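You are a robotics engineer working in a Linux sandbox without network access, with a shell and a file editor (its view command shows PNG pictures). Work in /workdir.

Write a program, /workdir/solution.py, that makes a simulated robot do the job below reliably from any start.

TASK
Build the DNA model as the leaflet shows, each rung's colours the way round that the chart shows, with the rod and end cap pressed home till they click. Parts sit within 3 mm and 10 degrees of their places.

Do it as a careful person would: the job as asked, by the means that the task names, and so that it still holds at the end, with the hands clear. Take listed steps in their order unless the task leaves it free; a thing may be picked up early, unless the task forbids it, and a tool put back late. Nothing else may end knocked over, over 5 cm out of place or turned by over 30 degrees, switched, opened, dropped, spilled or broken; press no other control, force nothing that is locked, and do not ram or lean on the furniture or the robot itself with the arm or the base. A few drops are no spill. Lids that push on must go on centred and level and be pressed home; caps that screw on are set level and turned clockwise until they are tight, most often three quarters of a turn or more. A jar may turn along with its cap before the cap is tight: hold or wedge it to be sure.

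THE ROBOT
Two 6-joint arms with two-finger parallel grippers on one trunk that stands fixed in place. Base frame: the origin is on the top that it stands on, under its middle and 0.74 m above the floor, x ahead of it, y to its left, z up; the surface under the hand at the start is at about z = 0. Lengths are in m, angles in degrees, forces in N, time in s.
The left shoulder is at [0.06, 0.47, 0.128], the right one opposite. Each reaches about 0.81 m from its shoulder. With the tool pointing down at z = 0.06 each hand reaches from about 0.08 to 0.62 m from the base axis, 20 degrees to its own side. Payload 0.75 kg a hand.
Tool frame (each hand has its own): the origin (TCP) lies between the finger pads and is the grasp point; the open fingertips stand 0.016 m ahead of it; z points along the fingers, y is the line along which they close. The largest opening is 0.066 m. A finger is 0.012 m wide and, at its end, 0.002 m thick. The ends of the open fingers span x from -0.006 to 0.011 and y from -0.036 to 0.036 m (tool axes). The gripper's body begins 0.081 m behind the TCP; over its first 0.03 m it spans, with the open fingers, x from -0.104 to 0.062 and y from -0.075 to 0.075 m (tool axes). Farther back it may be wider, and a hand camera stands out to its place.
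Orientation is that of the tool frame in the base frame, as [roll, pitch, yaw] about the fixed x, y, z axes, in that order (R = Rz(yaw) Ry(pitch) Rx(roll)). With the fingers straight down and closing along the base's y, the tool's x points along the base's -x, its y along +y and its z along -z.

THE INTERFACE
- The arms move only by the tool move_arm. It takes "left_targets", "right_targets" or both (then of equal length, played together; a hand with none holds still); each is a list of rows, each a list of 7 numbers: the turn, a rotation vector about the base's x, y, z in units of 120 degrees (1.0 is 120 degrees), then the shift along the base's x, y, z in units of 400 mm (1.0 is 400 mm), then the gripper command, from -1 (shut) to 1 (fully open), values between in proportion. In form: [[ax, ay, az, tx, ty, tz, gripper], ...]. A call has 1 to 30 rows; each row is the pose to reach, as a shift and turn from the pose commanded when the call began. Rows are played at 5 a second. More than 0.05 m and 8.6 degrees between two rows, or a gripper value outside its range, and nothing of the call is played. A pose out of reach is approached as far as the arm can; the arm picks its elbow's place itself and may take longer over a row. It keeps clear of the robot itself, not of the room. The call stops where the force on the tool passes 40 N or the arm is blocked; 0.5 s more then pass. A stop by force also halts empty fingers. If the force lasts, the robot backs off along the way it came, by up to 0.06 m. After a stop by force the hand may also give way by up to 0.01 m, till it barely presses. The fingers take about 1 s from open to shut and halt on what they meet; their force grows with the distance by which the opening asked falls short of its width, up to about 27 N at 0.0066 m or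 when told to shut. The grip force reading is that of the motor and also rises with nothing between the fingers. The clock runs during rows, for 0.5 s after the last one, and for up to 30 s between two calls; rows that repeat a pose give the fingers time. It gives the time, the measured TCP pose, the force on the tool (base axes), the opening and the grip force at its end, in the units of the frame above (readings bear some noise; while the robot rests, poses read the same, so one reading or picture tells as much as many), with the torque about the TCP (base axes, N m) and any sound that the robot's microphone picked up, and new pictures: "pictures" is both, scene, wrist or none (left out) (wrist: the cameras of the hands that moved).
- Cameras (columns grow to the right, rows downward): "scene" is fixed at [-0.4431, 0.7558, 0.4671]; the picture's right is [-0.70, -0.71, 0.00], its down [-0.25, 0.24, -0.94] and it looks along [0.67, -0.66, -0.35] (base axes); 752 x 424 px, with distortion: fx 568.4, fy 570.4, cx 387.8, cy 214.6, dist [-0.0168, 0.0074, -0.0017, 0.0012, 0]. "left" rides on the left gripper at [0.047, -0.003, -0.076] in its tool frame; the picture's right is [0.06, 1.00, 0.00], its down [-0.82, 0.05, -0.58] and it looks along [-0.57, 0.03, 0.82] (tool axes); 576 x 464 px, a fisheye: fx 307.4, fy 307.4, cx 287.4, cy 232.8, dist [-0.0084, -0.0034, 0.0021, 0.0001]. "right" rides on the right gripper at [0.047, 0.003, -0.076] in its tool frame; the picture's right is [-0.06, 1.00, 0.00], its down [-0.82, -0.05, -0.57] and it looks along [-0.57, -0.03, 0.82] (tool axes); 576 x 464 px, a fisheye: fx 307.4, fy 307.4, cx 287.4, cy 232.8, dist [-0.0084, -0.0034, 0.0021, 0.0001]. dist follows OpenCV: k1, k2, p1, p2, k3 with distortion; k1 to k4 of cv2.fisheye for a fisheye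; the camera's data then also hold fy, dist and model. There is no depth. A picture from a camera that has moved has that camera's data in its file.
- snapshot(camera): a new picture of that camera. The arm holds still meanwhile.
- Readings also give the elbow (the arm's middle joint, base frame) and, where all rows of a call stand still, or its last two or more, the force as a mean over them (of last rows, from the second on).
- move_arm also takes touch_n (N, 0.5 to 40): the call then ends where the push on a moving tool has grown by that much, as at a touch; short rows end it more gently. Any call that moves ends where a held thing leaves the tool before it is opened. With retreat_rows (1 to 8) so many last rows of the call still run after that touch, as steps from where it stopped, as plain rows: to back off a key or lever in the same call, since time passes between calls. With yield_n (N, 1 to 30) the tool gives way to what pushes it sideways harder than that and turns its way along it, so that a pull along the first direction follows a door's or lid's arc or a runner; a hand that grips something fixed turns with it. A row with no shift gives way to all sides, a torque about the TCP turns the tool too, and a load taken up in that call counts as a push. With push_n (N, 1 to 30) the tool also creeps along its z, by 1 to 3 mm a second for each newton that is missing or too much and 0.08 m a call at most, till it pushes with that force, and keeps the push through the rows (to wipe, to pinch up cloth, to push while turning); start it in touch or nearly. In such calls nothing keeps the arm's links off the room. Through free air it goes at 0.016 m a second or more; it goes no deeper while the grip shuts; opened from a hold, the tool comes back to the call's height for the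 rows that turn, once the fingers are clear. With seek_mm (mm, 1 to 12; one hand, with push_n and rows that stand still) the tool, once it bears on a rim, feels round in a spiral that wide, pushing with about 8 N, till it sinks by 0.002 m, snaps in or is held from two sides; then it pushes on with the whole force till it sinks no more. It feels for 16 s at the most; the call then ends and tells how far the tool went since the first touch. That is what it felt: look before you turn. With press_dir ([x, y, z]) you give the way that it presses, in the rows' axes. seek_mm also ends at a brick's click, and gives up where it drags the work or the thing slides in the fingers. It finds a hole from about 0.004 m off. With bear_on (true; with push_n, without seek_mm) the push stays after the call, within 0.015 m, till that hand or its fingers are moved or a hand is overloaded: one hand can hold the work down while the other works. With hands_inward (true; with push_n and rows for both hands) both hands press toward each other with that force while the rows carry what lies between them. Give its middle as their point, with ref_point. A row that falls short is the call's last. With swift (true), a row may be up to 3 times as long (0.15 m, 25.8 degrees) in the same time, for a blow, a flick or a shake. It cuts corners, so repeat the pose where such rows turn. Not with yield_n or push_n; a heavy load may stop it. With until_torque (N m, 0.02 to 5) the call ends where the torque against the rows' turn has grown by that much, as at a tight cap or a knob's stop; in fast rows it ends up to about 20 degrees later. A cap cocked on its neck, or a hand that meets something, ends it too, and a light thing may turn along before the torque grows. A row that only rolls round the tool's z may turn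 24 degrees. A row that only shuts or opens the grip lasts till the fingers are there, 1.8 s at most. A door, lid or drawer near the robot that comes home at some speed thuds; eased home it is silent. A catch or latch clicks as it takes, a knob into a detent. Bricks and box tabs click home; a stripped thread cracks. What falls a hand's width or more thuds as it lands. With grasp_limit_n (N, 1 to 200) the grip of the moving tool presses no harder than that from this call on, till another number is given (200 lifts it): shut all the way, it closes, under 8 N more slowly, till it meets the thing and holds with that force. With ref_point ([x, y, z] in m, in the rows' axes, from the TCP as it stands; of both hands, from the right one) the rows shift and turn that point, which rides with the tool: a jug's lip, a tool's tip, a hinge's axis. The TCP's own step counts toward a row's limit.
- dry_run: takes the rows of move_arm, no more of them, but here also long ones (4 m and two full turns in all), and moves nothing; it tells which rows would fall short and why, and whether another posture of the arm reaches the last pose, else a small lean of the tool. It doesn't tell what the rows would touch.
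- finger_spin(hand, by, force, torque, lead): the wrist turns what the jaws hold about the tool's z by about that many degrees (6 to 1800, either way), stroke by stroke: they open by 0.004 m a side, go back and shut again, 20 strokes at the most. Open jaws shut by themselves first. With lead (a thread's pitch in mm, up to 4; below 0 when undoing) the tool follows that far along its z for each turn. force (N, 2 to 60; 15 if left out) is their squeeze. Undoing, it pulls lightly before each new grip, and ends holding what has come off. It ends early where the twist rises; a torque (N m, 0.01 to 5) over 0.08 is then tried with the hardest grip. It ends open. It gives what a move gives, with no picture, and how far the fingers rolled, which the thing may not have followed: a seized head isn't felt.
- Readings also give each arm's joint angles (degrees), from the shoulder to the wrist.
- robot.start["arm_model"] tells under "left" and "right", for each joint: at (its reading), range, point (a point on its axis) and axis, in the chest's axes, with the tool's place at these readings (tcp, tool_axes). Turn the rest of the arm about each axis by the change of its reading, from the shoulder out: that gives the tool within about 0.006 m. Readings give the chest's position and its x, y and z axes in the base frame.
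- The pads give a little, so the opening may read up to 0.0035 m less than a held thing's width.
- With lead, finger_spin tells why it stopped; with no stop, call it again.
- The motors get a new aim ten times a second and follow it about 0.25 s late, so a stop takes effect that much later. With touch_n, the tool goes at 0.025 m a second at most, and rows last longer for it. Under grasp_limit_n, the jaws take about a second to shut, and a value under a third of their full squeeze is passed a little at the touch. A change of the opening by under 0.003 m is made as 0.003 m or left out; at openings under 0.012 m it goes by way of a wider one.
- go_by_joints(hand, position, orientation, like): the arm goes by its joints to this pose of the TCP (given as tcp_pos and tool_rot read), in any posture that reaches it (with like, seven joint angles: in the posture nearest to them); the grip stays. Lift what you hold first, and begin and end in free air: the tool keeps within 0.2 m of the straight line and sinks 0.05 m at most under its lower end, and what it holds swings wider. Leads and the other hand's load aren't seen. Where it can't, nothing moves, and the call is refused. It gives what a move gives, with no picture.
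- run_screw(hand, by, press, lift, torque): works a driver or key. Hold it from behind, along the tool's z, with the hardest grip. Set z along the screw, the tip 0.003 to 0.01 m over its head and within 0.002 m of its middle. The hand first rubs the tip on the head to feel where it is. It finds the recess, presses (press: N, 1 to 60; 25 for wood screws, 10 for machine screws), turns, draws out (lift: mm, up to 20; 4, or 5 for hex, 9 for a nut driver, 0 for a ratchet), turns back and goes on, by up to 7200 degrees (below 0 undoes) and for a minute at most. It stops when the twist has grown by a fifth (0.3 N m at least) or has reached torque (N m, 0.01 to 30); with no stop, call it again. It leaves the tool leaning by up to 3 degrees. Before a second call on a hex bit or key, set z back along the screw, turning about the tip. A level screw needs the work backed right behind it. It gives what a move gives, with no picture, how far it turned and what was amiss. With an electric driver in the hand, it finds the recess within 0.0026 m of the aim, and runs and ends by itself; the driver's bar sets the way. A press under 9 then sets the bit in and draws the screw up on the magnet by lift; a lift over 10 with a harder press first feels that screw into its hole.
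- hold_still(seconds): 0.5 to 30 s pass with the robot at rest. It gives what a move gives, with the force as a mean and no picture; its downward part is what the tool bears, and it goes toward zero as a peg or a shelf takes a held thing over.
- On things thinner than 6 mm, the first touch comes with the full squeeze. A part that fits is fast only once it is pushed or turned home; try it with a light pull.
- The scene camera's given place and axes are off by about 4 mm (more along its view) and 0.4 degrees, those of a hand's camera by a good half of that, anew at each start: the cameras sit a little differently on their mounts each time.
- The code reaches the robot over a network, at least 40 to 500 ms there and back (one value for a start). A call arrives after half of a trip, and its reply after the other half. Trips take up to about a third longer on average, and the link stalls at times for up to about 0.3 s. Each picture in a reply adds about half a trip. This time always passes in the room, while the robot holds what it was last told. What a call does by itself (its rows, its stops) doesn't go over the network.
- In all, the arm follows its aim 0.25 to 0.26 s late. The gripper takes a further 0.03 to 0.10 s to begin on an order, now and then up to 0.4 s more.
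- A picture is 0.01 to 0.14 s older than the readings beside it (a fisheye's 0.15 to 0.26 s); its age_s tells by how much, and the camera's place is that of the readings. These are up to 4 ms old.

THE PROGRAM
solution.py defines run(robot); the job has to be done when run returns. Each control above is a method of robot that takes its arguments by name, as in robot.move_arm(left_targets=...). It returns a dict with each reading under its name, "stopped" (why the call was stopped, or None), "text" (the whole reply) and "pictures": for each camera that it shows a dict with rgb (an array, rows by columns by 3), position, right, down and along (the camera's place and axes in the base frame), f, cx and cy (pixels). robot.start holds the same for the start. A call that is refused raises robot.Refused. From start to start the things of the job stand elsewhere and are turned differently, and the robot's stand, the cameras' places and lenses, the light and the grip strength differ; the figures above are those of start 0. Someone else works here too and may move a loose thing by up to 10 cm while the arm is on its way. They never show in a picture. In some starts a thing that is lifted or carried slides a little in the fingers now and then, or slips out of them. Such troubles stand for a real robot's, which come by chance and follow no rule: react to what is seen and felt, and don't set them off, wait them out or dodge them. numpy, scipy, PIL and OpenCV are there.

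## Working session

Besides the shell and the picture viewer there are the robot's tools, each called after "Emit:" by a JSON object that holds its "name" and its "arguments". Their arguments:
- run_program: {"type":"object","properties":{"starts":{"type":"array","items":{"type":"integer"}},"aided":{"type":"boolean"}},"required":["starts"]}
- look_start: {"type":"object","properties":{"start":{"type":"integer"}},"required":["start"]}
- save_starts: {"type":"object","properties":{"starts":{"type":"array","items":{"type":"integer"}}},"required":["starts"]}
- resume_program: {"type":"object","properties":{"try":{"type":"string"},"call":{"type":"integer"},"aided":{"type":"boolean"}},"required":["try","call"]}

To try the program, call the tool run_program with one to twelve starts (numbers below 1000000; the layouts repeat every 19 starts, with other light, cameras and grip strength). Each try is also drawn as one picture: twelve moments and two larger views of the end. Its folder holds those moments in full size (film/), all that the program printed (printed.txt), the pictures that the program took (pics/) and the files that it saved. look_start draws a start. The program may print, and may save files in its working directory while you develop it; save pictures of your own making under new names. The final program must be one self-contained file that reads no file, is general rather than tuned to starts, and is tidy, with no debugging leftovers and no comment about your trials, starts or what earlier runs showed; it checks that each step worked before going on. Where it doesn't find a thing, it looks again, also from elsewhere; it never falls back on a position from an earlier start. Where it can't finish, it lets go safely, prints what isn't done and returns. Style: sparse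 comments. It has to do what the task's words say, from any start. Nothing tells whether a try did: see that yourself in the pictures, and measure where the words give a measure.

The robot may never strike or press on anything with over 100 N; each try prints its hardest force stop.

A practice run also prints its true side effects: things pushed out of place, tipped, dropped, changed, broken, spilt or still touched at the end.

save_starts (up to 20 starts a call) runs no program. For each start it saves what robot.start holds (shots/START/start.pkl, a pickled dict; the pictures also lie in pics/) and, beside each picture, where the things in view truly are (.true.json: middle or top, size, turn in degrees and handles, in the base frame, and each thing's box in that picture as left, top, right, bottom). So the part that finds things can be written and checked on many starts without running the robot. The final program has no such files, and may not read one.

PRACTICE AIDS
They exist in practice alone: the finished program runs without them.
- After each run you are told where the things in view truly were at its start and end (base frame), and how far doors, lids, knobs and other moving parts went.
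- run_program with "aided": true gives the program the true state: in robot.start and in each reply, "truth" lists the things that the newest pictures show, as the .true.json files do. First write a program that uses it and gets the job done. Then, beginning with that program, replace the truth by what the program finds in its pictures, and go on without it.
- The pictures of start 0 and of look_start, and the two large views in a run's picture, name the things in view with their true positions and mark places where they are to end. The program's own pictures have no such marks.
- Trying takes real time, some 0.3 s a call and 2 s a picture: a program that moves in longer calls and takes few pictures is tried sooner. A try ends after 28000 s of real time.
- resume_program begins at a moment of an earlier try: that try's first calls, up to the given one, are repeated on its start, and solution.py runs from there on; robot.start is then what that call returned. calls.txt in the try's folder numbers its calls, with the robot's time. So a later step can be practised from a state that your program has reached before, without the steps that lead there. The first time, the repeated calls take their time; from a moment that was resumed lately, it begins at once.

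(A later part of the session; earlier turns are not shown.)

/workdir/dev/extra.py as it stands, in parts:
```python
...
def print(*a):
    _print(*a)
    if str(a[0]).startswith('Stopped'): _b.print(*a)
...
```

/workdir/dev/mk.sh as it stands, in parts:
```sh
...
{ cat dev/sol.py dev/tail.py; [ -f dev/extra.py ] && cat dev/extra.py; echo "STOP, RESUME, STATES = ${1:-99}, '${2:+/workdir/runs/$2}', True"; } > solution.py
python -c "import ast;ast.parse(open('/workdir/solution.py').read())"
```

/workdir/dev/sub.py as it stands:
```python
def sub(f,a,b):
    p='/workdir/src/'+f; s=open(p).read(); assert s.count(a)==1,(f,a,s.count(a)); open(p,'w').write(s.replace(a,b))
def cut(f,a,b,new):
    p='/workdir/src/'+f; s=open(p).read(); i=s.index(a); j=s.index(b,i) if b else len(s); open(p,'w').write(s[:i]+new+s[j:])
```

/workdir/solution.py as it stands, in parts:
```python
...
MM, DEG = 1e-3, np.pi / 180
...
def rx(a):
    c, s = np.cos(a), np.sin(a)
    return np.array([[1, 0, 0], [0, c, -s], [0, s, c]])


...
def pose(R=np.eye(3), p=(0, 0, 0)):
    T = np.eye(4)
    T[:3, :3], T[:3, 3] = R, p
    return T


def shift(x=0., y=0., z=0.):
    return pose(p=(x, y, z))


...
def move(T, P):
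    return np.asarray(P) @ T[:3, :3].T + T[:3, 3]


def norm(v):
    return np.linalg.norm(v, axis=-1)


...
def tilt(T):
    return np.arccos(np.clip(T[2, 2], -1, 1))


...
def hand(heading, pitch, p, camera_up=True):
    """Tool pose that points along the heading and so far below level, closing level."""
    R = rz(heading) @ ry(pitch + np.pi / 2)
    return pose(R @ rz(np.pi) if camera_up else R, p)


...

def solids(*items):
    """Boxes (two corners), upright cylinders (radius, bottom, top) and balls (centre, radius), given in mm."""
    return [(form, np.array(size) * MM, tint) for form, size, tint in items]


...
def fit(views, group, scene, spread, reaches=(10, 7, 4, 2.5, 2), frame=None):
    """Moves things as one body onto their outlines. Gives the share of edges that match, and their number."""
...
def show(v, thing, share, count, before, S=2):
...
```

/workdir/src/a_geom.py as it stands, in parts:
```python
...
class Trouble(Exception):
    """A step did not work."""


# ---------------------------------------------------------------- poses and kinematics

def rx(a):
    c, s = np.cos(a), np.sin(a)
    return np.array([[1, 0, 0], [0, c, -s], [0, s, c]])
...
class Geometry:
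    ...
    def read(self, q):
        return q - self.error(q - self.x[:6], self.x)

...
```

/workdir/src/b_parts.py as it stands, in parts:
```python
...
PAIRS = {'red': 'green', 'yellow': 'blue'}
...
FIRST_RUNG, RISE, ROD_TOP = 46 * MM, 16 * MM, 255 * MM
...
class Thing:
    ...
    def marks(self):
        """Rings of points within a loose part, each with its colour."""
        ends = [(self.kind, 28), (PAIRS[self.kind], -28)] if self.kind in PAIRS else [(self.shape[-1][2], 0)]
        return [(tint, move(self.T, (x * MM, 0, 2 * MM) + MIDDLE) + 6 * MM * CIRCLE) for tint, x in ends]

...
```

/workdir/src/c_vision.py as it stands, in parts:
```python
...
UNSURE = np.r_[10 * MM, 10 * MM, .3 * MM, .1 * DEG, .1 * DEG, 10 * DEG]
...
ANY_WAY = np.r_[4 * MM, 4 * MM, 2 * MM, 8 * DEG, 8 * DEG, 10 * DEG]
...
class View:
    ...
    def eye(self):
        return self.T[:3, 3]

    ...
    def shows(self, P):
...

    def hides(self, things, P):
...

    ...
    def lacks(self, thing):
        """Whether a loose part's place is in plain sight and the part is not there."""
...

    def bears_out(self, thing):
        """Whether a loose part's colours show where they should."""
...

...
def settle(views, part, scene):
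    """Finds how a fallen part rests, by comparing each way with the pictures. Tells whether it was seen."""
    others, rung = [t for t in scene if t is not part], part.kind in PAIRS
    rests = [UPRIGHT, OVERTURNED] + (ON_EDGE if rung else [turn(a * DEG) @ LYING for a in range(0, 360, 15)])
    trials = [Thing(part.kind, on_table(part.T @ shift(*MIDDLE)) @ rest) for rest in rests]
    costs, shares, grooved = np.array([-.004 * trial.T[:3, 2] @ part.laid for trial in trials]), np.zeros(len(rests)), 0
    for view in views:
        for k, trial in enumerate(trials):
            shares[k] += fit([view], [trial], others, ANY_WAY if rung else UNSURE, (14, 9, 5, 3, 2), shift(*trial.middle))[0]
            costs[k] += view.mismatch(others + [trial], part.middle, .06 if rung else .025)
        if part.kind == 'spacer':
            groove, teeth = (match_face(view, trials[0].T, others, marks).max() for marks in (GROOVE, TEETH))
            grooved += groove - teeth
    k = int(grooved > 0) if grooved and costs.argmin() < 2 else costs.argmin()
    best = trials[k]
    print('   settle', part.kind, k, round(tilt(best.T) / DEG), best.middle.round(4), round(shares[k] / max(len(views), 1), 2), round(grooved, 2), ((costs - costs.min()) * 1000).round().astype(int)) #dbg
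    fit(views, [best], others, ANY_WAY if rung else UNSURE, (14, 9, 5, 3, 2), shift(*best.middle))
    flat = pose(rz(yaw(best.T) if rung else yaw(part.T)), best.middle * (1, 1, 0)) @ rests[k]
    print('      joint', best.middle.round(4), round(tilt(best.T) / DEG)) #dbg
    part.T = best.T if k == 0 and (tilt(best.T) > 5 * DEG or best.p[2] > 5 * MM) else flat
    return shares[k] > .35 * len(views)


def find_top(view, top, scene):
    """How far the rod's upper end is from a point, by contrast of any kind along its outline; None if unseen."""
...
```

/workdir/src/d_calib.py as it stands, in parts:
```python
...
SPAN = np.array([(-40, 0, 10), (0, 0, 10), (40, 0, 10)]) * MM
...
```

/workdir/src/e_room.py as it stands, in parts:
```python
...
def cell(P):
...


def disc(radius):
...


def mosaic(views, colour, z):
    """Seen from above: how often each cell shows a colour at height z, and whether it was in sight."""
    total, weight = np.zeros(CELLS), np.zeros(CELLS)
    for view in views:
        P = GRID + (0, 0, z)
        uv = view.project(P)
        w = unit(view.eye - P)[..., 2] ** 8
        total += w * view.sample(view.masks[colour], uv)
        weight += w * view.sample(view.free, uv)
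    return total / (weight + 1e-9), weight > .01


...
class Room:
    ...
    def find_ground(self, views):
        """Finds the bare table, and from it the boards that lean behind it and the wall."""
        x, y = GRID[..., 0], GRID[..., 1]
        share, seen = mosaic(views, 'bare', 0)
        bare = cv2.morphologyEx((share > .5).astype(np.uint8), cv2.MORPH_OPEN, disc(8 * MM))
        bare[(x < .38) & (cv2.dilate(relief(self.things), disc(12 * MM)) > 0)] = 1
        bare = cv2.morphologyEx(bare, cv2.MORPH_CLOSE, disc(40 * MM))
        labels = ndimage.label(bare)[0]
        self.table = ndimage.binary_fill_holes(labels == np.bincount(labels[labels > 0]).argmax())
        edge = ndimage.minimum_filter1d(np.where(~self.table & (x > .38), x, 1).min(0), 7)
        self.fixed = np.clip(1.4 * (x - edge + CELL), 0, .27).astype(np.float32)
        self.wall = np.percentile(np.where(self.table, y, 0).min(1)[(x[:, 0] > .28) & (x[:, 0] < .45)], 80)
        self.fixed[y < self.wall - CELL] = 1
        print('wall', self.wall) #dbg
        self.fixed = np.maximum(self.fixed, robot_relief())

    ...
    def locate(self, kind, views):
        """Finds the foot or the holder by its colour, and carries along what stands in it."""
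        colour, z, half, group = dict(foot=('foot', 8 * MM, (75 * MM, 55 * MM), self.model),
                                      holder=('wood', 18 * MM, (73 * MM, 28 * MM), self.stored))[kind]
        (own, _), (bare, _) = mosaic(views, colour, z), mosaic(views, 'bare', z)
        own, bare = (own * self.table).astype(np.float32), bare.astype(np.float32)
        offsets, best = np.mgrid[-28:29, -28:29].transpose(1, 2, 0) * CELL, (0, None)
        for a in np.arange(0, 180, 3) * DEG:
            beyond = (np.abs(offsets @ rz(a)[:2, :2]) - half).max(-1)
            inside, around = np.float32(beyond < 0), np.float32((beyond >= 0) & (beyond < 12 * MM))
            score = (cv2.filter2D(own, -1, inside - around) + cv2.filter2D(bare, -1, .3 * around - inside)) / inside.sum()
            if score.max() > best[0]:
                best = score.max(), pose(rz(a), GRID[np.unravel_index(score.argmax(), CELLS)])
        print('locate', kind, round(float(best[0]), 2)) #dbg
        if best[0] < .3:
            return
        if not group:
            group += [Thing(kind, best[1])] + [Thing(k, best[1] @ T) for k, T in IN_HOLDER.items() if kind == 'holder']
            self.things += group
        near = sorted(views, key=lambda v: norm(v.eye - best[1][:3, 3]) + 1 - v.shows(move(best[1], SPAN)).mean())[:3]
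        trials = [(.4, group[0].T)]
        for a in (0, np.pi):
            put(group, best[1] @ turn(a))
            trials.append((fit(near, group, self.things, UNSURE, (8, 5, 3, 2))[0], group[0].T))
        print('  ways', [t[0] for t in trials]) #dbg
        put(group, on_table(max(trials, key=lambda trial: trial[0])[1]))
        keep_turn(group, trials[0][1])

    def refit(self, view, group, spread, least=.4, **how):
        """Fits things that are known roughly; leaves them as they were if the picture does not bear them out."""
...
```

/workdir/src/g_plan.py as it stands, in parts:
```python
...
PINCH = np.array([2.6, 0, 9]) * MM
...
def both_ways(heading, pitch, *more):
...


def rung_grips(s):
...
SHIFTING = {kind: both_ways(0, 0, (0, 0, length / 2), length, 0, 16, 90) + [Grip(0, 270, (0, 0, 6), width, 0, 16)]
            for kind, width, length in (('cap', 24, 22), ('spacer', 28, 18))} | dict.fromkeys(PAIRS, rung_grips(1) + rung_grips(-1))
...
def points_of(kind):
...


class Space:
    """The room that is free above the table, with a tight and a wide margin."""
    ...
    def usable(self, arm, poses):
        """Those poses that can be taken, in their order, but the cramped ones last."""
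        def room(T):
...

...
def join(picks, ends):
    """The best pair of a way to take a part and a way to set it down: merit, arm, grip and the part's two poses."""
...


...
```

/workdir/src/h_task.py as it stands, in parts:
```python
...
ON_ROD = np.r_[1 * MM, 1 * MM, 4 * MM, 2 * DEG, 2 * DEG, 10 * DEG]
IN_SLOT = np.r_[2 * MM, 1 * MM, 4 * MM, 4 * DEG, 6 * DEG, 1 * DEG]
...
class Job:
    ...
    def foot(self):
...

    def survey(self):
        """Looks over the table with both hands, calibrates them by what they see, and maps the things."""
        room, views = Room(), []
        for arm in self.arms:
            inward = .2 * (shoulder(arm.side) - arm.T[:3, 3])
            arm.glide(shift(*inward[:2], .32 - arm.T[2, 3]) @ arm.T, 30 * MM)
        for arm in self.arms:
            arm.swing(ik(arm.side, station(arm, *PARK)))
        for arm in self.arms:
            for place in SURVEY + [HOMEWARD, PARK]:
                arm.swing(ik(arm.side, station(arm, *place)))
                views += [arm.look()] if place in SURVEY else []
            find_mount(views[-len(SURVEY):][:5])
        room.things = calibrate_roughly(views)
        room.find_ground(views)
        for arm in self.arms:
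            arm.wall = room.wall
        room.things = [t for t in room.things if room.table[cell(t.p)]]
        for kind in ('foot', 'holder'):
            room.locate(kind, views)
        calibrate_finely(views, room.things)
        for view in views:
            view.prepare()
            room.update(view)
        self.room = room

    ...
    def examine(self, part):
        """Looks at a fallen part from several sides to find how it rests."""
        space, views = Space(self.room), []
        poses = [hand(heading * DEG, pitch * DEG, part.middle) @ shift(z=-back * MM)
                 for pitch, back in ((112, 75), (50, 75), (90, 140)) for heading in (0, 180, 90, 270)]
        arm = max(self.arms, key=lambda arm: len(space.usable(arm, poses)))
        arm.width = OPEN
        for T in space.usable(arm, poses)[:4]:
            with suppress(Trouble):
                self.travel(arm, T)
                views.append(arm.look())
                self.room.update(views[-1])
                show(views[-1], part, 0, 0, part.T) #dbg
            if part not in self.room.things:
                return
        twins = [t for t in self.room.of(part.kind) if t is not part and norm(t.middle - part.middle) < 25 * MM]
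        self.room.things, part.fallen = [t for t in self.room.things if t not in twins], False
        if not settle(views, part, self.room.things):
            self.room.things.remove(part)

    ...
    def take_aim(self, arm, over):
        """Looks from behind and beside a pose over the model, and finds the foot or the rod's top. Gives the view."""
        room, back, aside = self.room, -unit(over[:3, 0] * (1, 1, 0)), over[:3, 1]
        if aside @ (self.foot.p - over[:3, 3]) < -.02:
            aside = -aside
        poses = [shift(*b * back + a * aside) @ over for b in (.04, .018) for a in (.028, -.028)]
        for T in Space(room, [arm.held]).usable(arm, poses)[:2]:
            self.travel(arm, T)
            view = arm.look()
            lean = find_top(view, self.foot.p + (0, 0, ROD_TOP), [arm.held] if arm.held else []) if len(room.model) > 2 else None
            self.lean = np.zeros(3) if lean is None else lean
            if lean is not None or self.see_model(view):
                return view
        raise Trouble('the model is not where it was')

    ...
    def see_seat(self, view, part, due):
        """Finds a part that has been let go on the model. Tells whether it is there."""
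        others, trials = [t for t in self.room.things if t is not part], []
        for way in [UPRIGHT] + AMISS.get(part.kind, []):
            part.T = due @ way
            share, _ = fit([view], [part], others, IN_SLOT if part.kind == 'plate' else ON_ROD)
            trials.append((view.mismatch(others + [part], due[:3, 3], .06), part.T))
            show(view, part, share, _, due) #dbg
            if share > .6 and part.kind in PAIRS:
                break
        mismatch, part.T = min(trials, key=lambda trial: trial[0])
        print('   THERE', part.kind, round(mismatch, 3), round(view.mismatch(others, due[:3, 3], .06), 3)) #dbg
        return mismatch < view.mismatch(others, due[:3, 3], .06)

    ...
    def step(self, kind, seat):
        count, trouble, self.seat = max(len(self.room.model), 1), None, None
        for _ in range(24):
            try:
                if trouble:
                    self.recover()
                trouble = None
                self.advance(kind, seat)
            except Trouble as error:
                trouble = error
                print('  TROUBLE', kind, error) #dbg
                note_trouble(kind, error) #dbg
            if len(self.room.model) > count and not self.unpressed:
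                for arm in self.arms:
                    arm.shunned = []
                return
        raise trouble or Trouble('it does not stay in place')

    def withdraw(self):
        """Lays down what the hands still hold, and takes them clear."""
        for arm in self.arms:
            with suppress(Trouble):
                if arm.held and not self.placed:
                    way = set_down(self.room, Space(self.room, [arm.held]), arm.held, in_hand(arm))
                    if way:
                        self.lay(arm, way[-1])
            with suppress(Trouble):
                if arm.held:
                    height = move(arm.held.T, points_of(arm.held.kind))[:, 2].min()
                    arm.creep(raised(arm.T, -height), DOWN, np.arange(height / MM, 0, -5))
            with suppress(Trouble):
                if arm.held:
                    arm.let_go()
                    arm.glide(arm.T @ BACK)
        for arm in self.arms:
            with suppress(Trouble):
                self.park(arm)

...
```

```bash
cd /workdir; cat src/g_plan.py; cat dev/tail.py; cat dev/extra.py
```

```text
# ---------------------------------------------------------------- grips and ways

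def surface(*corners):
    axes = [np.linspace(a, b, (b - a) // 13 + 2) for a, b in zip(corners[:3], corners[3:])]
    P = np.stack(np.meshgrid(*axes), -1).reshape(-1, 3)
    return P[((P == P.min(0)) | (P == P.max(0))).any(1)] * MM


PALM = np.vstack([surface(40, -12, -90, 62, 12, -69), surface(-35, -75, -111, 35, 75, -81),
                  surface(-108, -25, -140, -30, 25, -81), surface(-35, -35, -240, 35, 35, -111)])
BLADE = np.array([(2.6 + a * np.interp(z, (-56, -34, 16), (31, 23, 5.3)), b * np.interp(z, (-34, 16), (20, 2)), z)
                  for z in np.linspace(16, -81, 11) for a in (-1, 0, 1) for b in (0, 1)]) * MM
PINCH = np.array([2.6, 0, 9]) * MM
BACK = shift(z=-60 * MM)

# How many turns of a part are alike.
SYMMETRY = dict(red=1, yellow=1, spacer=2, cap=24, plate=2, rod=24)


class Grip:
    """The tool's pose on a part, the width between the fingers, and how much speaks against it."""

    def __init__(self, heading, pitch, point, width, cost, play=22, roll=0):
        self.T = shift(*np.array(point) * MM) @ pose(rx(roll * DEG)) @ hand(heading * DEG, pitch * DEG, (0, 0, 0)) @ shift(*-PINCH)
        self.width, self.gape, self.cost = width * MM, (width + play) * MM, cost * DEG
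        self.name = (heading, pitch, point) #dbg

    def fits(self, opening):
        return abs(opening + MM - self.width) < min(3.5 * MM, .55 * self.width)


def both_ways(heading, pitch, *more):
    """One grip with the camera on either side."""
    return [Grip(heading, pitch, *more), Grip(heading + 180, 180 - pitch, *more)]


def rung_grips(s):
    """Grips on one half of a rung, for any way that it may lie: by the bar's sides, by its faces and by the bead."""
    sides = [both_ways(90 - s * 90, pitch, (s * 27, 0, z), 17.6, 0, 16)
             for pitch, z in ((68, 10), (90, 10), (250, 5), (270, 5), (290, 5))]
    faces = [both_ways(0, pitch, (s * x, s * 5, 7.2), 12.3, 0, 14, -s * 90) for x, pitch in ((27, 90), (-27, 57), (-27, 123))]
    bead = [both_ways(-s * 90, pitch, (s * 47.5, s * 18, z), 14, 10)
            for pitch, z in ((-25, 16), (0, 16), (25, 16), (68, 17), (90, 17), (270, 12), (295, 12))]
    return sum(sides + faces + bead, [])


def hub_grips(pitches, headings):
    return [Grip(h, pitch, (0, 0, 12.5), 28, cost) for pitch in pitches for h, cost in headings]


# At a pitch of 48 degrees the camera just clears the rod, and the palm just clears the table.
# Turned the negative way from the bar, a finger opens close over a bead.
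ALONG_BAR = [(end + a, cost) for end in (0, 180)
             for a, cost in ((4, 0), (11, 1), (-4, 2), (-11, 3), (17, 5), (-17, 6), (24, 14), (-24, 14))]
ALL_ROUND = [(a, 0) for a in range(0, 180, 12)]
FITTING = dict(red=hub_grips([48], ALONG_BAR), yellow=hub_grips([48], ALONG_BAR), spacer=hub_grips([48], ALL_ROUND),
               cap=[Grip(0, pitch, (0, 0, 15), 24, (90 - pitch) / 5) for pitch in (90, 75, 65, 55, 47)],
               rod=[Grip(0, pitch, (0, 0, z), 10, (44 - pitch) / 2) for pitch, z in ((44, 42), (38, 65), (30, 90))],
               plate=[Grip(0, pitch, (x, 0, 24), 3, abs(90 - pitch) / 10 + abs(x) / 8)
                      for pitch in (125, 117, 112, 107, 99, 90, 75, 60, 48) for x in (0, -12, 12, -22, 22)])
# A rung that lies close along an arm's base can only be taken by a bead.
RUNG_GRIPS = hub_grips([90, 75, 60, 48], ALONG_BAR) + [
    Grip(a - s * 90, pitch, (s * 47.5, s * 16.5, 17), 14, 25) for s in (1, -1) for a in (-20, 0, 20) for pitch in (52, 68)]
CARRYING = dict(FITTING, red=RUNG_GRIPS, yellow=RUNG_GRIPS, spacer=hub_grips([90, 70, 50], ALL_ROUND[::2]))
# A fallen part is taken aslant, so that the hand can swing over to the other side.
ASLANT = [(0, 51, 13), (180, 141, 13), (0, 0, 9), (180, 180, 9), (180, 231, 8), (0, 321, 8)]
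BY_THE_END = [Grip(90 - s * 90, pitch, (s * 27, 0, 5), 17.6, 0, 38) for s in (1, -1) for pitch in (224, 228)]
BY_THE_EDGE = [Grip(heading, 90 + s * lean, (-s * 27, s * 5, 7.2), 12.3, 0, 14, -s * 90)
               for s in (1, -1) for heading, lean in ((0, 0), (0, -20), (180, 0), (180, 20))]
TURNING = {kind: [Grip(heading, pitch, (0, 0, z), width, 0) for heading, pitch, z in ASLANT]
           for kind, width in (('cap', 24), ('spacer', 28))} | dict.fromkeys(PAIRS, BY_THE_END + BY_THE_EDGE)
# Where there is no room for that, it is first moved aside as it lies.
SHIFTING = {kind: both_ways(0, 0, (0, 0, length / 2), length, 0, 16, 90) + [Grip(0, 270, (0, 0, 6), width, 0, 16)]
            for kind, width, length in (('cap', 24, 22), ('spacer', 28, 18))} | dict.fromkeys(PAIRS, rung_grips(1) + rung_grips(-1))
# The ways to lay a part down, the best first, each with the grips that are to turn it further.
RESTS = ({kind: [(UPRIGHT, []), (LYING, TURNING[kind][:2]), (OVERTURNED, TURNING[kind][4:])] for kind in ('cap', 'spacer')}
         | dict.fromkeys(PAIRS, [(rest, []) for rest in [UPRIGHT] + LEANING] + [(OVERTURNED, BY_THE_END)]
                         + [(rest, BY_THE_EDGE) for rest in ON_EDGE])
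         | dict(plate=[(UPRIGHT, [])], rod=[(LYING, [])]))


def raised(T, height):
    return shift(z=height) @ T


def body(side, q, width, cargo=np.zeros((0, 3))):
    """Points of a hand, its forearm and what it carries."""
    places, _, T = chain(side, q)
    finger = BLADE + (0, width / 2, 0)
    forearm = np.linspace(places[2], places[3], 16)[:, None] + 30 * MM * CIRCLE[::4] - (0, 0, 30 * MM)
    return np.vstack([move(T, np.vstack([PALM, finger, finger * (1, -1, 1), cargo])), *forearm])


def points_of(kind):
    return outline(SHAPES[kind], np.ones(3))[0]


class Space:
    """The room that is free above the table, with a tight and a wide margin."""

    def __init__(self, room, skip=()):
        self.tight, self.wide = room.heights(4 * MM, skip), room.heights(16 * MM, skip)

    @staticmethod
    def gap(heights, P):
        return (P[:, 2] - heights[cell(P)]).min()

    def ease(self, arm, T, width, rise):
        """Room left in the joints to work at a pose, to back off from it and to lift; below 0 where it can't be."""
        poses = [T @ BACK, T] + [raised(T, z) for z in np.linspace(0, rise, int(rise / .09) + 2)[1:]]
        qs, room = [], 15 * DEG
        for P in poses:
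            qs.append(ik(arm.side, P))
            room = min(room, arm.leeway(qs[-1]))
            if room < 0 or T[1, 3] * SIDES[arm.side] < -.22:
                return -1
        if np.abs(np.diff(qs, axis=0)).max() > 50 * DEG:
            return -1
        P = body(arm.side, qs[1], width)
        if min(self.gap(self.tight, P - T[:3, 2] * back) for back in (0, .012, .025, .04, .06)) < 2.5 * MM:
            return -1
        return room if self.gap(self.wide, P) > 0 else room / 2

    def options(self, arms, kind, T, grips, rise=50 * MM):
        """For each arm and grip: its ease, the part's pose and the joint angles, in each of the part's like turns."""
        found, turns = {}, 24 if kind in ROUND and tilt(T) > 50 * DEG else SYMMETRY[kind]
        for a in np.arange(turns) * 2 * np.pi / turns:
            for arm in arms:
                for grip in grips:
                    tool = T @ turn(a) @ grip.T
                    ease = self.ease(arm, tool, grip.gape, rise)
                    if ease > 0:
                        q = ik(arm.side, tool)
                        ease -= 12 * DEG * sum(np.exp(-(span(q, other) / .06) ** 2) for other in arm.shunned)
                        found.setdefault((arm, grip), []).append((ease, T @ turn(a), q))
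        return found

    def route(self, arm, goal):
        """A clear way: up from the start, through the joints and down to the goal. Gives its stations."""
        cargo = move(arm.hold, points_of(arm.held.kind)) if arm.held else np.zeros((0, 3))
        here, there, dice = arm.q, ik(arm.side, goal), np.random.default_rng(0)

        def free(q):
            P = body(arm.side, q, max(arm.width, arm.opening), cargo)
            return self.gap(heights, P) > margin and arm.clearance(q) > margin - 7 * MM

        def above(T):
            qs = [ik(arm.side, T)]
            for z in np.arange(.02, .33, .02):
                q = ik(arm.side, raised(T, z))
                if arm.leeway(q) < -2 * DEG or np.abs(q - qs[-1]).max() > 25 * DEG:
                    break
                qs.append(q)
            return [q for q in qs if free(q)]

        def clear(a, b):
            return all(map(free, np.linspace(a, b, int(span(a, b) / .01) + 3)[1:-1]))

        for heights, margin in ((self.wide, 15 * MM), (self.wide, 5 * MM), (self.tight, 5 * MM)):
            starts, ends = above(arm.T), above(goal)
            ways = [[a, b] for a in starts for b in ends]
            for k in dice.integers(len(ways), size=400) if ways else ():
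                via = np.mean(ways[k], 0) + dice.normal((0, -20, 0, 0, 0, 0), 20) * DEG
                if arm.leeway(via) > 0 and free(via):
                    ways.append([ways[k][0], via, ways[k][1]])
            for way in sorted(ways, key=lambda way: sum(map(span, [here] + way, way + [there])) + .1 * len(way)):
                if all(map(clear, way, way[1:])):
                    return way
            print('   no way with margin', margin, len(starts), len(ends)) #dbg
        raise Trouble('no clear way')

    def usable(self, arm, poses):
        """Those poses that can be taken, in their order, but the cramped ones last."""
        def room(T):
            q = ik(arm.side, T)
            return min(arm.leeway(q) / (5 * DEG), self.gap(self.tight, body(arm.side, q, arm.opening)) / .01, 1)

        return sorted((T for T in poses if room(T) > -.4), key=lambda T: -room(T))


def in_hand(arm):
    """The one option that an arm has on the part that it holds."""
    return {(arm, arm.pinch): [(15 * DEG, arm.held.T, arm.q)]}


def join(picks, ends):
    """The best pair of a way to take a part and a way to set it down: merit, arm, grip and the part's two poses."""
    pairs = [(min(a, b) + .1 * (a + b) - grip.cost - 3 * DEG * norm(qa - qb), arm, grip, A, B)
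             for (arm, grip), firsts in picks.items() for a, A, qa in firsts for b, B, qb in ends.get((arm, grip), ())]
    return max(pairs, key=lambda pair: pair[0], default=None)


def lay_bys(room, space, part, rest, holds, headings):
    """Poses of a part on clear spots of the table, the nearest first, with the arm and grip that they face."""
    clear = cv2.erode(np.uint8(room.table & (space.wide == 0)), disc(16 * MM))[::8, ::8]
    spots, points = GRID[::8, ::8][clear > 0], points_of(part.kind)
    for spot in spots[np.argsort(norm(spots - part.p) + .5 * np.abs(spots[:, 1]))]:
        for arm, grip in holds:
            radial = np.arctan2(*(spot - shoulder(arm.side))[1::-1]) - np.arctan2(*(rest @ grip.T)[1::-1, 2])
            for heading in headings:
                S = pose(rz(radial + heading * DEG), spot) @ rest
                under = cell(move(S, points))
                if not space.wide[under].any() and room.table[under].all():
                    yield arm, grip, S


def relay(room, space, part, picks, ends):
    """The best way to lay a part down so that it can be taken again as one of the ends needs."""
    wanted = sorted(ends, key=lambda key: key[1].cost - max(end[0] for end in ends[key]))
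    wanted = [key for arm in {key[0] for key in ends} for key in [k for k in wanted if k[0] is arm][:2]]
    best = None
    for arm, grip, S in lay_bys(room, space, part, UPRIGHT, wanted, (0, 25, -25, 50, -50)) if picks else ():
        again = join(space.options([arm], part.kind, S, [grip]), ends)
        if not again or best and again[0] <= best[0]:
            continue
        downs = {}
        for carrier, hold in picks:
            downs.update(space.options([carrier], part.kind, S, [hold]))
        first = join(picks, downs)
        if first and (not best or min(first[0], again[0]) > best[0]):
            best = (min(first[0], again[0]), *first[1:])
            if best[0] > 7 * DEG:
                break
    return best


def set_down(room, space, part, picks):
    """A way to lay a part down as nearly upright as it can be, and else so that it can be stood up next."""
    kind = part.kind
    for rest, onward in RESTS[kind]:
        holds = [key for key in picks if (rest @ key[1].T)[2, 2] < (.2 if kind in PAIRS else -.55)]
        holds.sort(key=lambda key: -max(pick[0] for pick in picks[key]))
        ways = (join(picks, space.options([arm], kind, S, [grip]))
                for arm, grip, S in islice(lay_bys(room, space, part, rest, holds[:3], range(0, 360, 45)), 0, 4000, 5)
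                if not onward or space.options([arm], kind, S, onward))
        best = max(islice(filter(None, ways), 30), key=lambda way: way[0], default=None)
        if best:
            return best


def make_room(room, arms, parts):
    """The moves that take a close neighbour away from parts that are hemmed in."""
    P = np.vstack([move(part.T, points_of(part.kind))[::6] for part in parts])
    for other in room.about():
        if not other.fallen and other not in parts and norm(move(other.T, points_of(other.kind))[:, None] - P).min() < 30 * MM:
            space = Space(room, [other])
            picks = space.options(arms, other.kind, other.T, CARRYING[other.kind])
            space.wide[norm(GRID[:, :, None] - P[::4]).min(2) < 45 * MM] += MM
            way = set_down(room, space, other, picks)
            if way:
                yield way[0], other, *way[1:], False


def plan(room, arms, kind, place, rise):
    """The next move towards a place: part, arm, grip, the part's poses before and after, and if it is the last."""
    skip = [t for t in room.model if t.kind == 'rod'] + [arm.held for arm in arms]
    ends = Space(room, skip).options(arms, kind, place, FITTING[kind], rise)
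    if not ends:
        raise Trouble('its place is out of reach')
    holder = next((arm for arm in arms if arm.held), None)
    parts = [holder.held] if holder else [part for part in room.of(kind) if not part.fallen]
    parts.sort(key=lambda part: norm(part.p - place[:3, 3]))
    spaces, moves = {part: Space(room, [part]) for part in parts}, []

    def picks(part, grips):
        return in_hand(holder) if holder else spaces[part].options(arms, kind, part.T, grips)

    upright = [part for part in parts if holder or tilt(part.T) < 50 * DEG]
    for part in upright:
        way = join(picks(part, {grip: 0 for _, grip in ends}), ends)
        moves += [(way[0] + 5 * DEG, part, *way[1:], True)] if way else []
    for part in upright if kind in LOOSE else ():
        if any(move[0] > 5 * DEG for move in moves):
            break
        way = relay(room, spaces[part], part, picks(part, CARRYING[kind]), ends)
        moves += [(way[0], part, *way[1:], False)] if way else []
    for grips in (TURNING, SHIFTING):
        for part in parts if kind in LOOSE and not moves else ():
            way = set_down(room, spaces[part], part, picks(part, grips[kind]))
            moves += [(way[0], part, *way[1:], False)] if way else []
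    if parts and not moves and not holder:
        moves = list(make_room(room, arms, parts))
    if not moves:
        raise Trouble('there is no way to take it' if parts else 'it is not in sight')
    print('  plan', kind, 'ends', round(max(e[0] for v in ends.values() for e in v) / DEG), 'merit', round(max(m[0] for m in moves) / DEG)) #dbg
    return max(moves, key=lambda move: move[0])[1:]


import pickle as _pk, io as _io, traceback as _tb
np.set_printoptions(suppress=True, linewidth=200)
import builtins as _b
_LOG = []
def print(*a):
    if not _LOG: _LOG.append(open('log.txt', 'w'))
    _b.print(*a, file=_LOG[0], flush=True)
class _Rec:
    def __init__(s, robot):
        s._r, s.start, s.Refused, s.n, s.last = robot, robot.start, robot.Refused, 0, robot.start
        s.truth = robot.start.get('truth', []); s._f = open('rec.pkl', 'wb'); _pk.dump(('start', {}, robot.start), s._f)
    def __getattr__(s, name):
        def call(**kw):
            r = getattr(s._r, name)(**kw); s.n += 1
            if 'time' in r: s.last = r
            if 'truth' in r and r.get('pictures'): s.truth = r['truth']
            _pk.dump((name, kw, r), s._f); s._f.flush()
            extra = [k for k in r if k not in _KNOWN and not k.startswith(('left', 'right'))]
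            if extra: print('   REPLY', s.n, {k: r[k] for k in extra})
            return r
        return call
_KNOWN = ('head pan, tilt', 'hardest press of base, trunk or arm so far', 'stops so far', 'stopped', 'text', 'time', 'chest position', 'chest axes', 'truth', 'pictures', 'taken')
_J = {}
class _Un(_pk.Unpickler):
    def find_class(s, m, n): return globals()[n] if n in ('Job', 'Arm', 'Room', 'Thing', 'Geometry', 'Grip') else super().find_class(m, n)
def _plain(o, seen):
    if type(o).__name__ in ('Job', 'Arm', 'Room', 'Thing', 'Geometry', 'Grip'):
        if id(o) not in seen:
            seen[id(o)] = d = {'__c': type(o).__name__}
            d.update({k: _plain(v, seen) for k, v in o.__dict__.items() if k not in ('robot', 'shape')})
        return seen[id(o)]
    if isinstance(o, (list, tuple)): return type(o)(_plain(v, seen) for v in o)
    return o
def _live(o, seen, robot=None):
    if isinstance(o, dict) and '__c' in o:
        if id(o) not in seen:
            seen[id(o)] = x = object.__new__(globals()[o['__c']])
            x.__dict__.update({k: _live(v, seen, robot) for k, v in o.items() if k != '__c'})
            if o['__c'] == 'Thing': x.shape = SHAPES[x.kind]
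            if o['__c'] in ('Arm', 'Job'): x.robot = robot
            for k, v in dict(Thing=dict(fallen=False, laid=np.zeros(3)), Arm=dict(shunned=[], wall=-.65), Job=dict(searches=0, aim=None, placed=None, seat=None, unpressed=False)).get(o['__c'], {}).items(): x.__dict__.setdefault(k, v)
        return seen[id(o)]
    if isinstance(o, (list, tuple)): return type(o)(_live(v, seen, robot) for v in o)
    return o
class _Stop(BaseException): pass
def _tower():
    tr = getattr(_J['robot'], 'truth', [])
    f = [t for t in tr if 'foot' in t['name']]
    if not f: return ''
    f = f[0]; c = np.array(f['centre'])
    on = sorted([t for t in tr if t is not f and norm(np.array(t['centre'][:2]) - c[:2]) < .05 and t['centre'][2] > .02], key=lambda t: t['centre'][2])
    return 'foot %s %d | ' % (f['centre'][:2], f['yaw']) + ' '.join('%s:z%d,a%d,t%d,d%d' % (t['name'][:3], t['foot_top_z'][0] * 1000 + .5, (t['yaw'] - f['yaw']) % 360, t['tilt'], norm(np.array(t['centre'][:2]) - c[:2]) * 1000 + .5) for t in on)
def checkpoint(job):
    robot, k = _J['robot'], len(job.room.model) - 1
    _pk.dump((_plain(job, {}), k, robot.n), open('ck%02d.pkl' % k, 'wb'))
    print('TRUE', _tower())
    print('STEP', k, (STEPS + [('done',)])[k][0], 'after call', robot.n, 't %.0f' % robot.last['time'])
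    if k >= STOP: raise _Stop()
def note_trouble(kind, error):
    _J.setdefault('troubles', []).append('%d:%s:%s' % (_J['robot'].n, kind, str(error)[:70]))
    print('TRUE', _tower())
    if len(_J['troubles']) > 7: raise _Stop()
def show(v, thing, share, count, before, S=2):
    job, n = _J['job'], _J['robot'].n
    d = untwist(inv(before) @ thing.T) / np.r_[[MM] * 3, [DEG] * 3]
    print('  ', n, 'fit', thing.kind, 'share %.2f' % share, count, d.round(1))
    things, tag = job.room.things, 'v'
    _pk.dump((_plain(job, {}), before, [a.geometry for a in job.arms].index(v.geometry), v.opening), open('st%03d_%s.pkl' % (n, tag), 'wb')) if STATES else 0
    im = cv2.resize(np.ascontiguousarray(v.rgb[:, :, ::-1]).astype(np.uint8), None, fx=S, fy=S, interpolation=cv2.INTER_CUBIC)
    for t in things:
        if norm(t.p - v.eye) > .42: continue
        W = move(t.T, outline(t.shape, move(inv(t.T), v.eye))[0])
        ok = cast(things, v.eye, unit(W - v.eye))[0] > norm(W - v.eye) - .0012
        for u in np.clip(v.project(W[ok]), -9, 999): cv2.circle(im, tuple(np.round((u + .5) * S - .5).astype(int).tolist()), 1, (255, 0, 255), -1)
    cv2.imwrite('ov%03d_%s.jpg' % (n, tag), im)
def run(robot):
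    robot = _Rec(robot)
    try:
        if RESUME:
            d, _, robot.n = _pk.load(open(RESUME, 'rb'))
            job = _live(d, {}, robot)
        else: job = Job(robot)
        _J['job'], _J['robot'] = job, robot
        job.build()
    except _Stop: pass
    except Exception as e:
        print(_tb.format_exc()); _b.print('FAILED', repr(e), [f.name for f in _tb.extract_tb(e.__traceback__)][1:])
    _b.print(len(job.room.model) - 1, 'steps;', _J.get('troubles', ''))
    print('END', _tower())
_enter, _step = Job.enter, Job.step
def _kind(job): return ('plate', 'rod', 'spacer', 'red')[int(round(job.foot.p[0] * 1000)) % 1 + _WHICH(job)]
def _WHICH(job):
    x = job.foot.p[0]
    return 0 if x < .16 else 1 if x < .255 else 2 if x < .35 else 3
def _enter2(self, arm, seat):
    if arm.held.kind == _kind(self):
        self.take_aim(arm, self.tool_at(arm, seat, sum(mouth(arm.held.kind, seat))))
        _J['n'] = _J.get('n', 0) + 1
        raise Trouble('it does not go in')
    return _enter(self, arm, seat)
def note_trouble(kind, error):
    _J.setdefault('troubles', []).append('%d:%s:%s' % (_J['robot'].n, kind, str(error)[:30]))
    if len(_J['troubles']) > 2: raise error
_print = print
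def print(*a):
    _print(*a)
    if str(a[0]).startswith('Stopped'): _b.print(*a)
Job.enter = _enter2
```

```bash
cd /workdir/dev; mv extra.py probe_giveup.py; cat > q.py <<'EOF'
from sub import *
sub('a_geom.py','''    """A step did not work."""

''','''    """A step did not work."""


# A fit on a poor picture may also fail in its arithmetic.
FAILURES = (Trouble, ValueError, cv2.error)

''')
p='/workdir/src/h_task.py'; s=open(p).read()
s=s.replace('except Trouble as error:','except FAILURES as error:')
i=s.index('    def withdraw'); s=s[:i]+s[i:].replace('suppress(Trouble)','suppress(*FAILURES)')
open(p,'w').write(s)
sub('h_task.py','''            share, _ = fit([view], [part], others, IN_SLOT if part.kind == 'plate' else ON_ROD)
''','''            share = fit([view], [part], others, IN_SLOT if part.kind == 'plate' else ON_ROD)[0]
''')
sub('h_task.py','show(view, part, share, _, due)','show(view, part, share, 0, due)')
EOF
python q.py
cat > final.sh <<'EOF'
#!/bin/bash
cd /workdir; cat src/[a-z]_*.py | grep -v '#dbg$' > solution.py
python -c "import ast;ast.parse(open('/workdir/solution.py').read())"
EOF
chmod +x final.sh; ./final.sh; cd ..; wc solution.py; grep -n "print\|open(\|dbg\|pickle\|truth" solution.py; awk 'length>130{print FILENAME": "FNR": "length}' solution.py
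cat > dev/q.py <<'EOF'
import ast,re,collections
src=open('/workdir/solution.py').read(); t=ast.parse(src)
loads=collections.Counter(); defs=[]
for n in ast.walk(t):
    if isinstance(n,ast.Name):
        if isinstance(n.ctx,ast.Load): loads[n.id]+=1
        else: defs.append((n.id,n.lineno))
    elif isinstance(n,ast.Attribute):
        if isinstance(n.ctx,ast.Load): loads[n.attr]+=1
        else: defs.append((n.attr,n.lineno))
    elif isinstance(n,(ast.FunctionDef,ast.ClassDef)): defs.append((n.name,n.lineno))
    elif isinstance(n,(ast.Import,ast.ImportFrom)):
        for a in n.names: defs.append((a.asname or a.name,n.lineno))
print('never loaded',sorted({d for d in defs if not loads[d[0]] and d[0] not in('_','__init__','run')}))
for f in ast.walk(t):
    if isinstance(f,ast.FunctionDef):
        L={n.id for n in ast.walk(f) if isinstance(n,ast.Name) and isinstance(n.ctx,ast.Load)}
        S={n.id for n in ast.walk(f) if isinstance(n,ast.Name) and isinstance(n.ctx,ast.Store)}|{a.arg for a in f.args.args}
        u=S-L-{'_','self'}
        if u: print(f.name,f.lineno,u)
import builtins
allS={d[0] for d in defs}|{a.arg for f in ast.walk(t) if isinstance(f,(ast.FunctionDef,ast.Lambda)) for a in f.args.args+([f.args.vararg] if f.args.vararg else [])+([f.args.kwarg] if f.args.kwarg else [])}|{h.name for h in ast.walk(t) if isinstance(h,ast.ExceptHandler)}
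print('undefined',{n.id for n in ast.walk(t) if isinstance(n,ast.Name)}-allS-set(dir(builtins)))
for k in re.findall(r"(\w+)=\(",src[src.index('TINT ='):src.index('def solids')]):
    if src.count("'%s'"%k)==0: print('tint',k)
EOF
python dev/q.py; python -c "import solution"
```

```text
 1842 12164 88328 solution.py
503:        """Tells a real rung from a printed one or a chance pair by its hole and dark beads."""
1836:                print(f'Stopped at the {left[0]}: {error}. Not fitted: {", ".join(left)}.')
solution.py: 760: 131
solution.py: 1166: 131
solution.py: 1215: 132
never loaded []
find_ground 898 {'seen'}
undefined set()
```

```bash
cd /workdir/dev; cat > q.py <<'EOF'
from sub import *
sub('e_room.py','''how often each cell shows a colour at height z, and whether it was in sight."""''','''how often each cell shows a colour at height z."""''')
sub('e_room.py','return total / (weight + 1e-9), weight > .01','return total / (weight + 1e-9)')
sub('e_room.py','''        share, seen = mosaic(views, 'bare', 0)
        bare = cv2.morphologyEx((share > .5).astype(np.uint8), cv2.MORPH_OPEN, disc(8 * MM))
''','''        bare = cv2.morphologyEx(np.uint8(mosaic(views, 'bare', 0) > .5), cv2.MORPH_OPEN, disc(8 * MM))
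''')
sub('e_room.py','''        (own, _), (bare, _) = mosaic(views, colour, z), mosaic(views, 'bare', z)
        own, bare = (own * self.table).astype(np.float32), bare.astype(np.float32)
''','''        own, bare = np.float32(mosaic(views, colour, z) * self.table), np.float32(mosaic(views, 'bare', z))
''')
EOF
python q.py; ./final.sh; cd ..; awk 'length>124{print FNR": "length": "$0}' solution.py
```

```text
280: 130:         return other.kind == self.kind and any(norm(P[0] - Q[0]) < 16 * MM for (_, P), (_, Q) in zip(self.marks(), other.marks()))
651: 125:             shares[k] += fit([view], [trial], others, ANY_WAY if rung else UNSURE, (14, 9, 5, 3, 2), shift(*trial.middle))[0]
760: 131:             links.append((view, pairs.get(thing, thing), P.repeat(2, 0), np.tile(np.eye(2), (len(P), 1)), uv.repeat(2, 0), weight))
817: 127:                 if thing.kind in (*PAIRS, 'foot') and norm(thing.p - view.eye) < .48 and view.shows(move(thing.T, SPAN)).any():
953: 129:         seen = not view.lacks(part) if tilt(part.T) > 50 * DEG else self.refit(view, [part], UNSURE, .2) and view.bears_out(part)
967: 127:             if not self.table[cell(thing.p)] or norm(thing.p - view.eye) > .48 or view.hides(screens, move(thing.T, SPAN / 3)):
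1164: 131:         self.T = shift(*np.array(point) * MM) @ pose(rx(roll * DEG)) @ hand(heading * DEG, pitch * DEG, (0, 0, 0)) @ shift(*-PINCH)
1180: 126:     faces = [both_ways(0, pitch, (s * x, s * 5, 7.2), 12.3, 0, 14, -s * 90) for x, pitch in ((27, 90), (-27, 57), (-27, 123))]
1213: 132:             for kind, width, length in (('cap', 24, 22), ('spacer', 28, 18))} | dict.fromkeys(PAIRS, rung_grips(1) + rung_grips(-1))
1383: 127:         if not other.fallen and other not in parts and norm(move(other.T, points_of(other.kind))[:, None] - P).min() < 30 * MM:
1623: 129:             lean = find_top(view, self.foot.p + (0, 0, ROD_TOP), [arm.held] if arm.held else []) if len(room.model) > 2 else None
```

```bash
cd /workdir/dev; cat > q.py <<'EOF'
from sub import *
sub('b_parts.py','''        return other.kind == self.kind and any(norm(P[0] - Q[0]) < 16 * MM for (_, P), (_, Q) in zip(self.marks(), other.marks()))
''','''        gaps = (norm(P[0] - Q[0]) for (_, P), (_, Q) in zip(self.marks(), other.marks()))
        return other.kind == self.kind and min(gaps) < 16 * MM
''')
sub('c_vision.py','''    for view in views:
        for k, trial in enumerate(trials):
            shares[k] += fit([view], [trial], others, ANY_WAY if rung else UNSURE, (14, 9, 5, 3, 2), shift(*trial.middle))[0]
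''','''    spread, reaches = ANY_WAY if rung else UNSURE, (14, 9, 5, 3, 2)
    for view in views:
        for k, trial in enumerate(trials):
            shares[k] += fit([view], [trial], others, spread, reaches, shift(*trial.middle))[0]
''')
sub('c_vision.py','''    fit(views, [best], others, ANY_WAY if rung else UNSURE, (14, 9, 5, 3, 2), shift(*best.middle))
''','''    fit(views, [best], others, spread, reaches, shift(*best.middle))
''')
sub('d_calib.py','''            links.append((view, pairs.get(thing, thing), P.repeat(2, 0), np.tile(np.eye(2), (len(P), 1)), uv.repeat(2, 0), weight))
''','''            normals = np.tile(np.eye(2), (len(P), 1))
            links.append((view, pairs.get(thing, thing), P.repeat(2, 0), normals, uv.repeat(2, 0), weight))
''')
sub('d_calib.py','''                if thing.kind in (*PAIRS, 'foot') and norm(thing.p - view.eye) < .48 and view.shows(move(thing.T, SPAN)).any():
''','''                near = norm(thing.p - view.eye) < .48
                if thing.kind in (*PAIRS, 'foot') and near and view.shows(move(thing.T, SPAN)).any():
''')
sub('e_room.py','''        seen = not view.lacks(part) if tilt(part.T) > 50 * DEG else self.refit(view, [part], UNSURE, .2) and view.bears_out(part)
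''','''        if tilt(part.T) > 50 * DEG:
            seen = not view.lacks(part)
        else:
            seen = self.refit(view, [part], UNSURE, .2) and view.bears_out(part)
''')
sub('e_room.py','''            if not self.table[cell(thing.p)] or norm(thing.p - view.eye) > .48 or view.hides(screens, move(thing.T, SPAN / 3)):
''','''            near = self.table[cell(thing.p)] and norm(thing.p - view.eye) <= .48
            if not near or view.hides(screens, move(thing.T, SPAN / 3)):
''')
sub('g_plan.py','''        self.T = shift(*np.array(point) * MM) @ pose(rx(roll * DEG)) @ hand(heading * DEG, pitch * DEG, (0, 0, 0)) @ shift(*-PINCH)
''','''        tool = hand(heading * DEG, pitch * DEG, (0, 0, 0)) @ shift(*-PINCH)
        self.T = pose(rx(roll * DEG), np.array(point) * MM) @ tool
''')
sub('g_plan.py','''    faces = [both_ways(0, pitch, (s * x, s * 5, 7.2), 12.3, 0, 14, -s * 90) for x, pitch in ((27, 90), (-27, 57), (-27, 123))]
''','''    faces = [both_ways(0, pitch, (s * x, s * 5, 7.2), 12.3, 0, 14, -s * 90)
             for x, pitch in ((27, 90), (-27, 57), (-27, 123))]
''')
sub('g_plan.py','''            for kind, width, length in (('cap', 24, 22), ('spacer', 28, 18))} | dict.fromkeys(PAIRS, rung_grips(1) + rung_grips(-1))
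''','''            for kind, width, length in (('cap', 24, 22), ('spacer', 28, 18))}
SHIFTING |= dict.fromkeys(PAIRS, rung_grips(1) + rung_grips(-1))
''')
sub('g_plan.py','''        if not other.fallen and other not in parts and norm(move(other.T, points_of(other.kind))[:, None] - P).min() < 30 * MM:
''','''        gap = norm(move(other.T, points_of(other.kind))[:, None] - P).min()
        if not other.fallen and other not in parts and gap < 30 * MM:
''')
sub('h_task.py','''            lean = find_top(view, self.foot.p + (0, 0, ROD_TOP), [arm.held] if arm.held else []) if len(room.model) > 2 else None
''','''            lean = find_top(view, self.foot.p + (0, 0, ROD_TOP), cargo) if len(room.model) > 2 else None
''')
sub('h_task.py','''        for T in Space(room, [arm.held]).usable(arm, poses)[:2]:
''','''        cargo = [arm.held] if arm.held else []
        for T in Space(room, cargo).usable(arm, poses)[:2]:
''')
EOF
python q.py; ./final.sh; cd ..; awk 'length>123{print FNR": "length": "$0}' solution.py
cat > dev/q.py <<'EOF'
import sys,importlib.util,numpy as np,glob
old=''.join(l for f in sorted(glob.glob('/workdir/bak/src_044/[a-z]_*.py')) for l in open(f) if not l.rstrip().endswith('#dbg'))
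O={};exec(old,O);N={};exec(open('/workdir/solution.py').read(),N)
for nm in('FITTING','CARRYING','TURNING','SHIFTING'):
    for k in O[nm]:
        assert len(O[nm][k])==len(N[nm][k]) and all(np.allclose(a.T,b.T) for a,b in zip(O[nm][k],N[nm][k])),(nm,k)
print('same grips')
EOF
python dev/q.py; cp -r src bak/src_046; cp solution.py bak/solution_046.py
```

```text
622: 124:         soft = [cv2.GaussianBlur(image * ring, (0, 0), s) / (cv2.GaussianBlur(ring * 1., (0, 0), s) + 1e-9) for s in (1, 6)]
708: 124:             slopes[view] = np.array([untwist(inv(view.geometry.camera(view.q, d)) @ C) for d in np.eye(16) * 1e-5]).T / 1e-5
1070: 124:                 rows.append([*untwist(C @ inv(base))[3:] / (120 * DEG), *(C - base)[:3, 3] / .4, self.width / OPEN * 2 - 1])
1725: 124:         if part.kind in CLICKING or down and abs(off[4]) < 8 * DEG and abs(off[5]) < (5 if part.kind in PAIRS else 8) * DEG:
same grips
```

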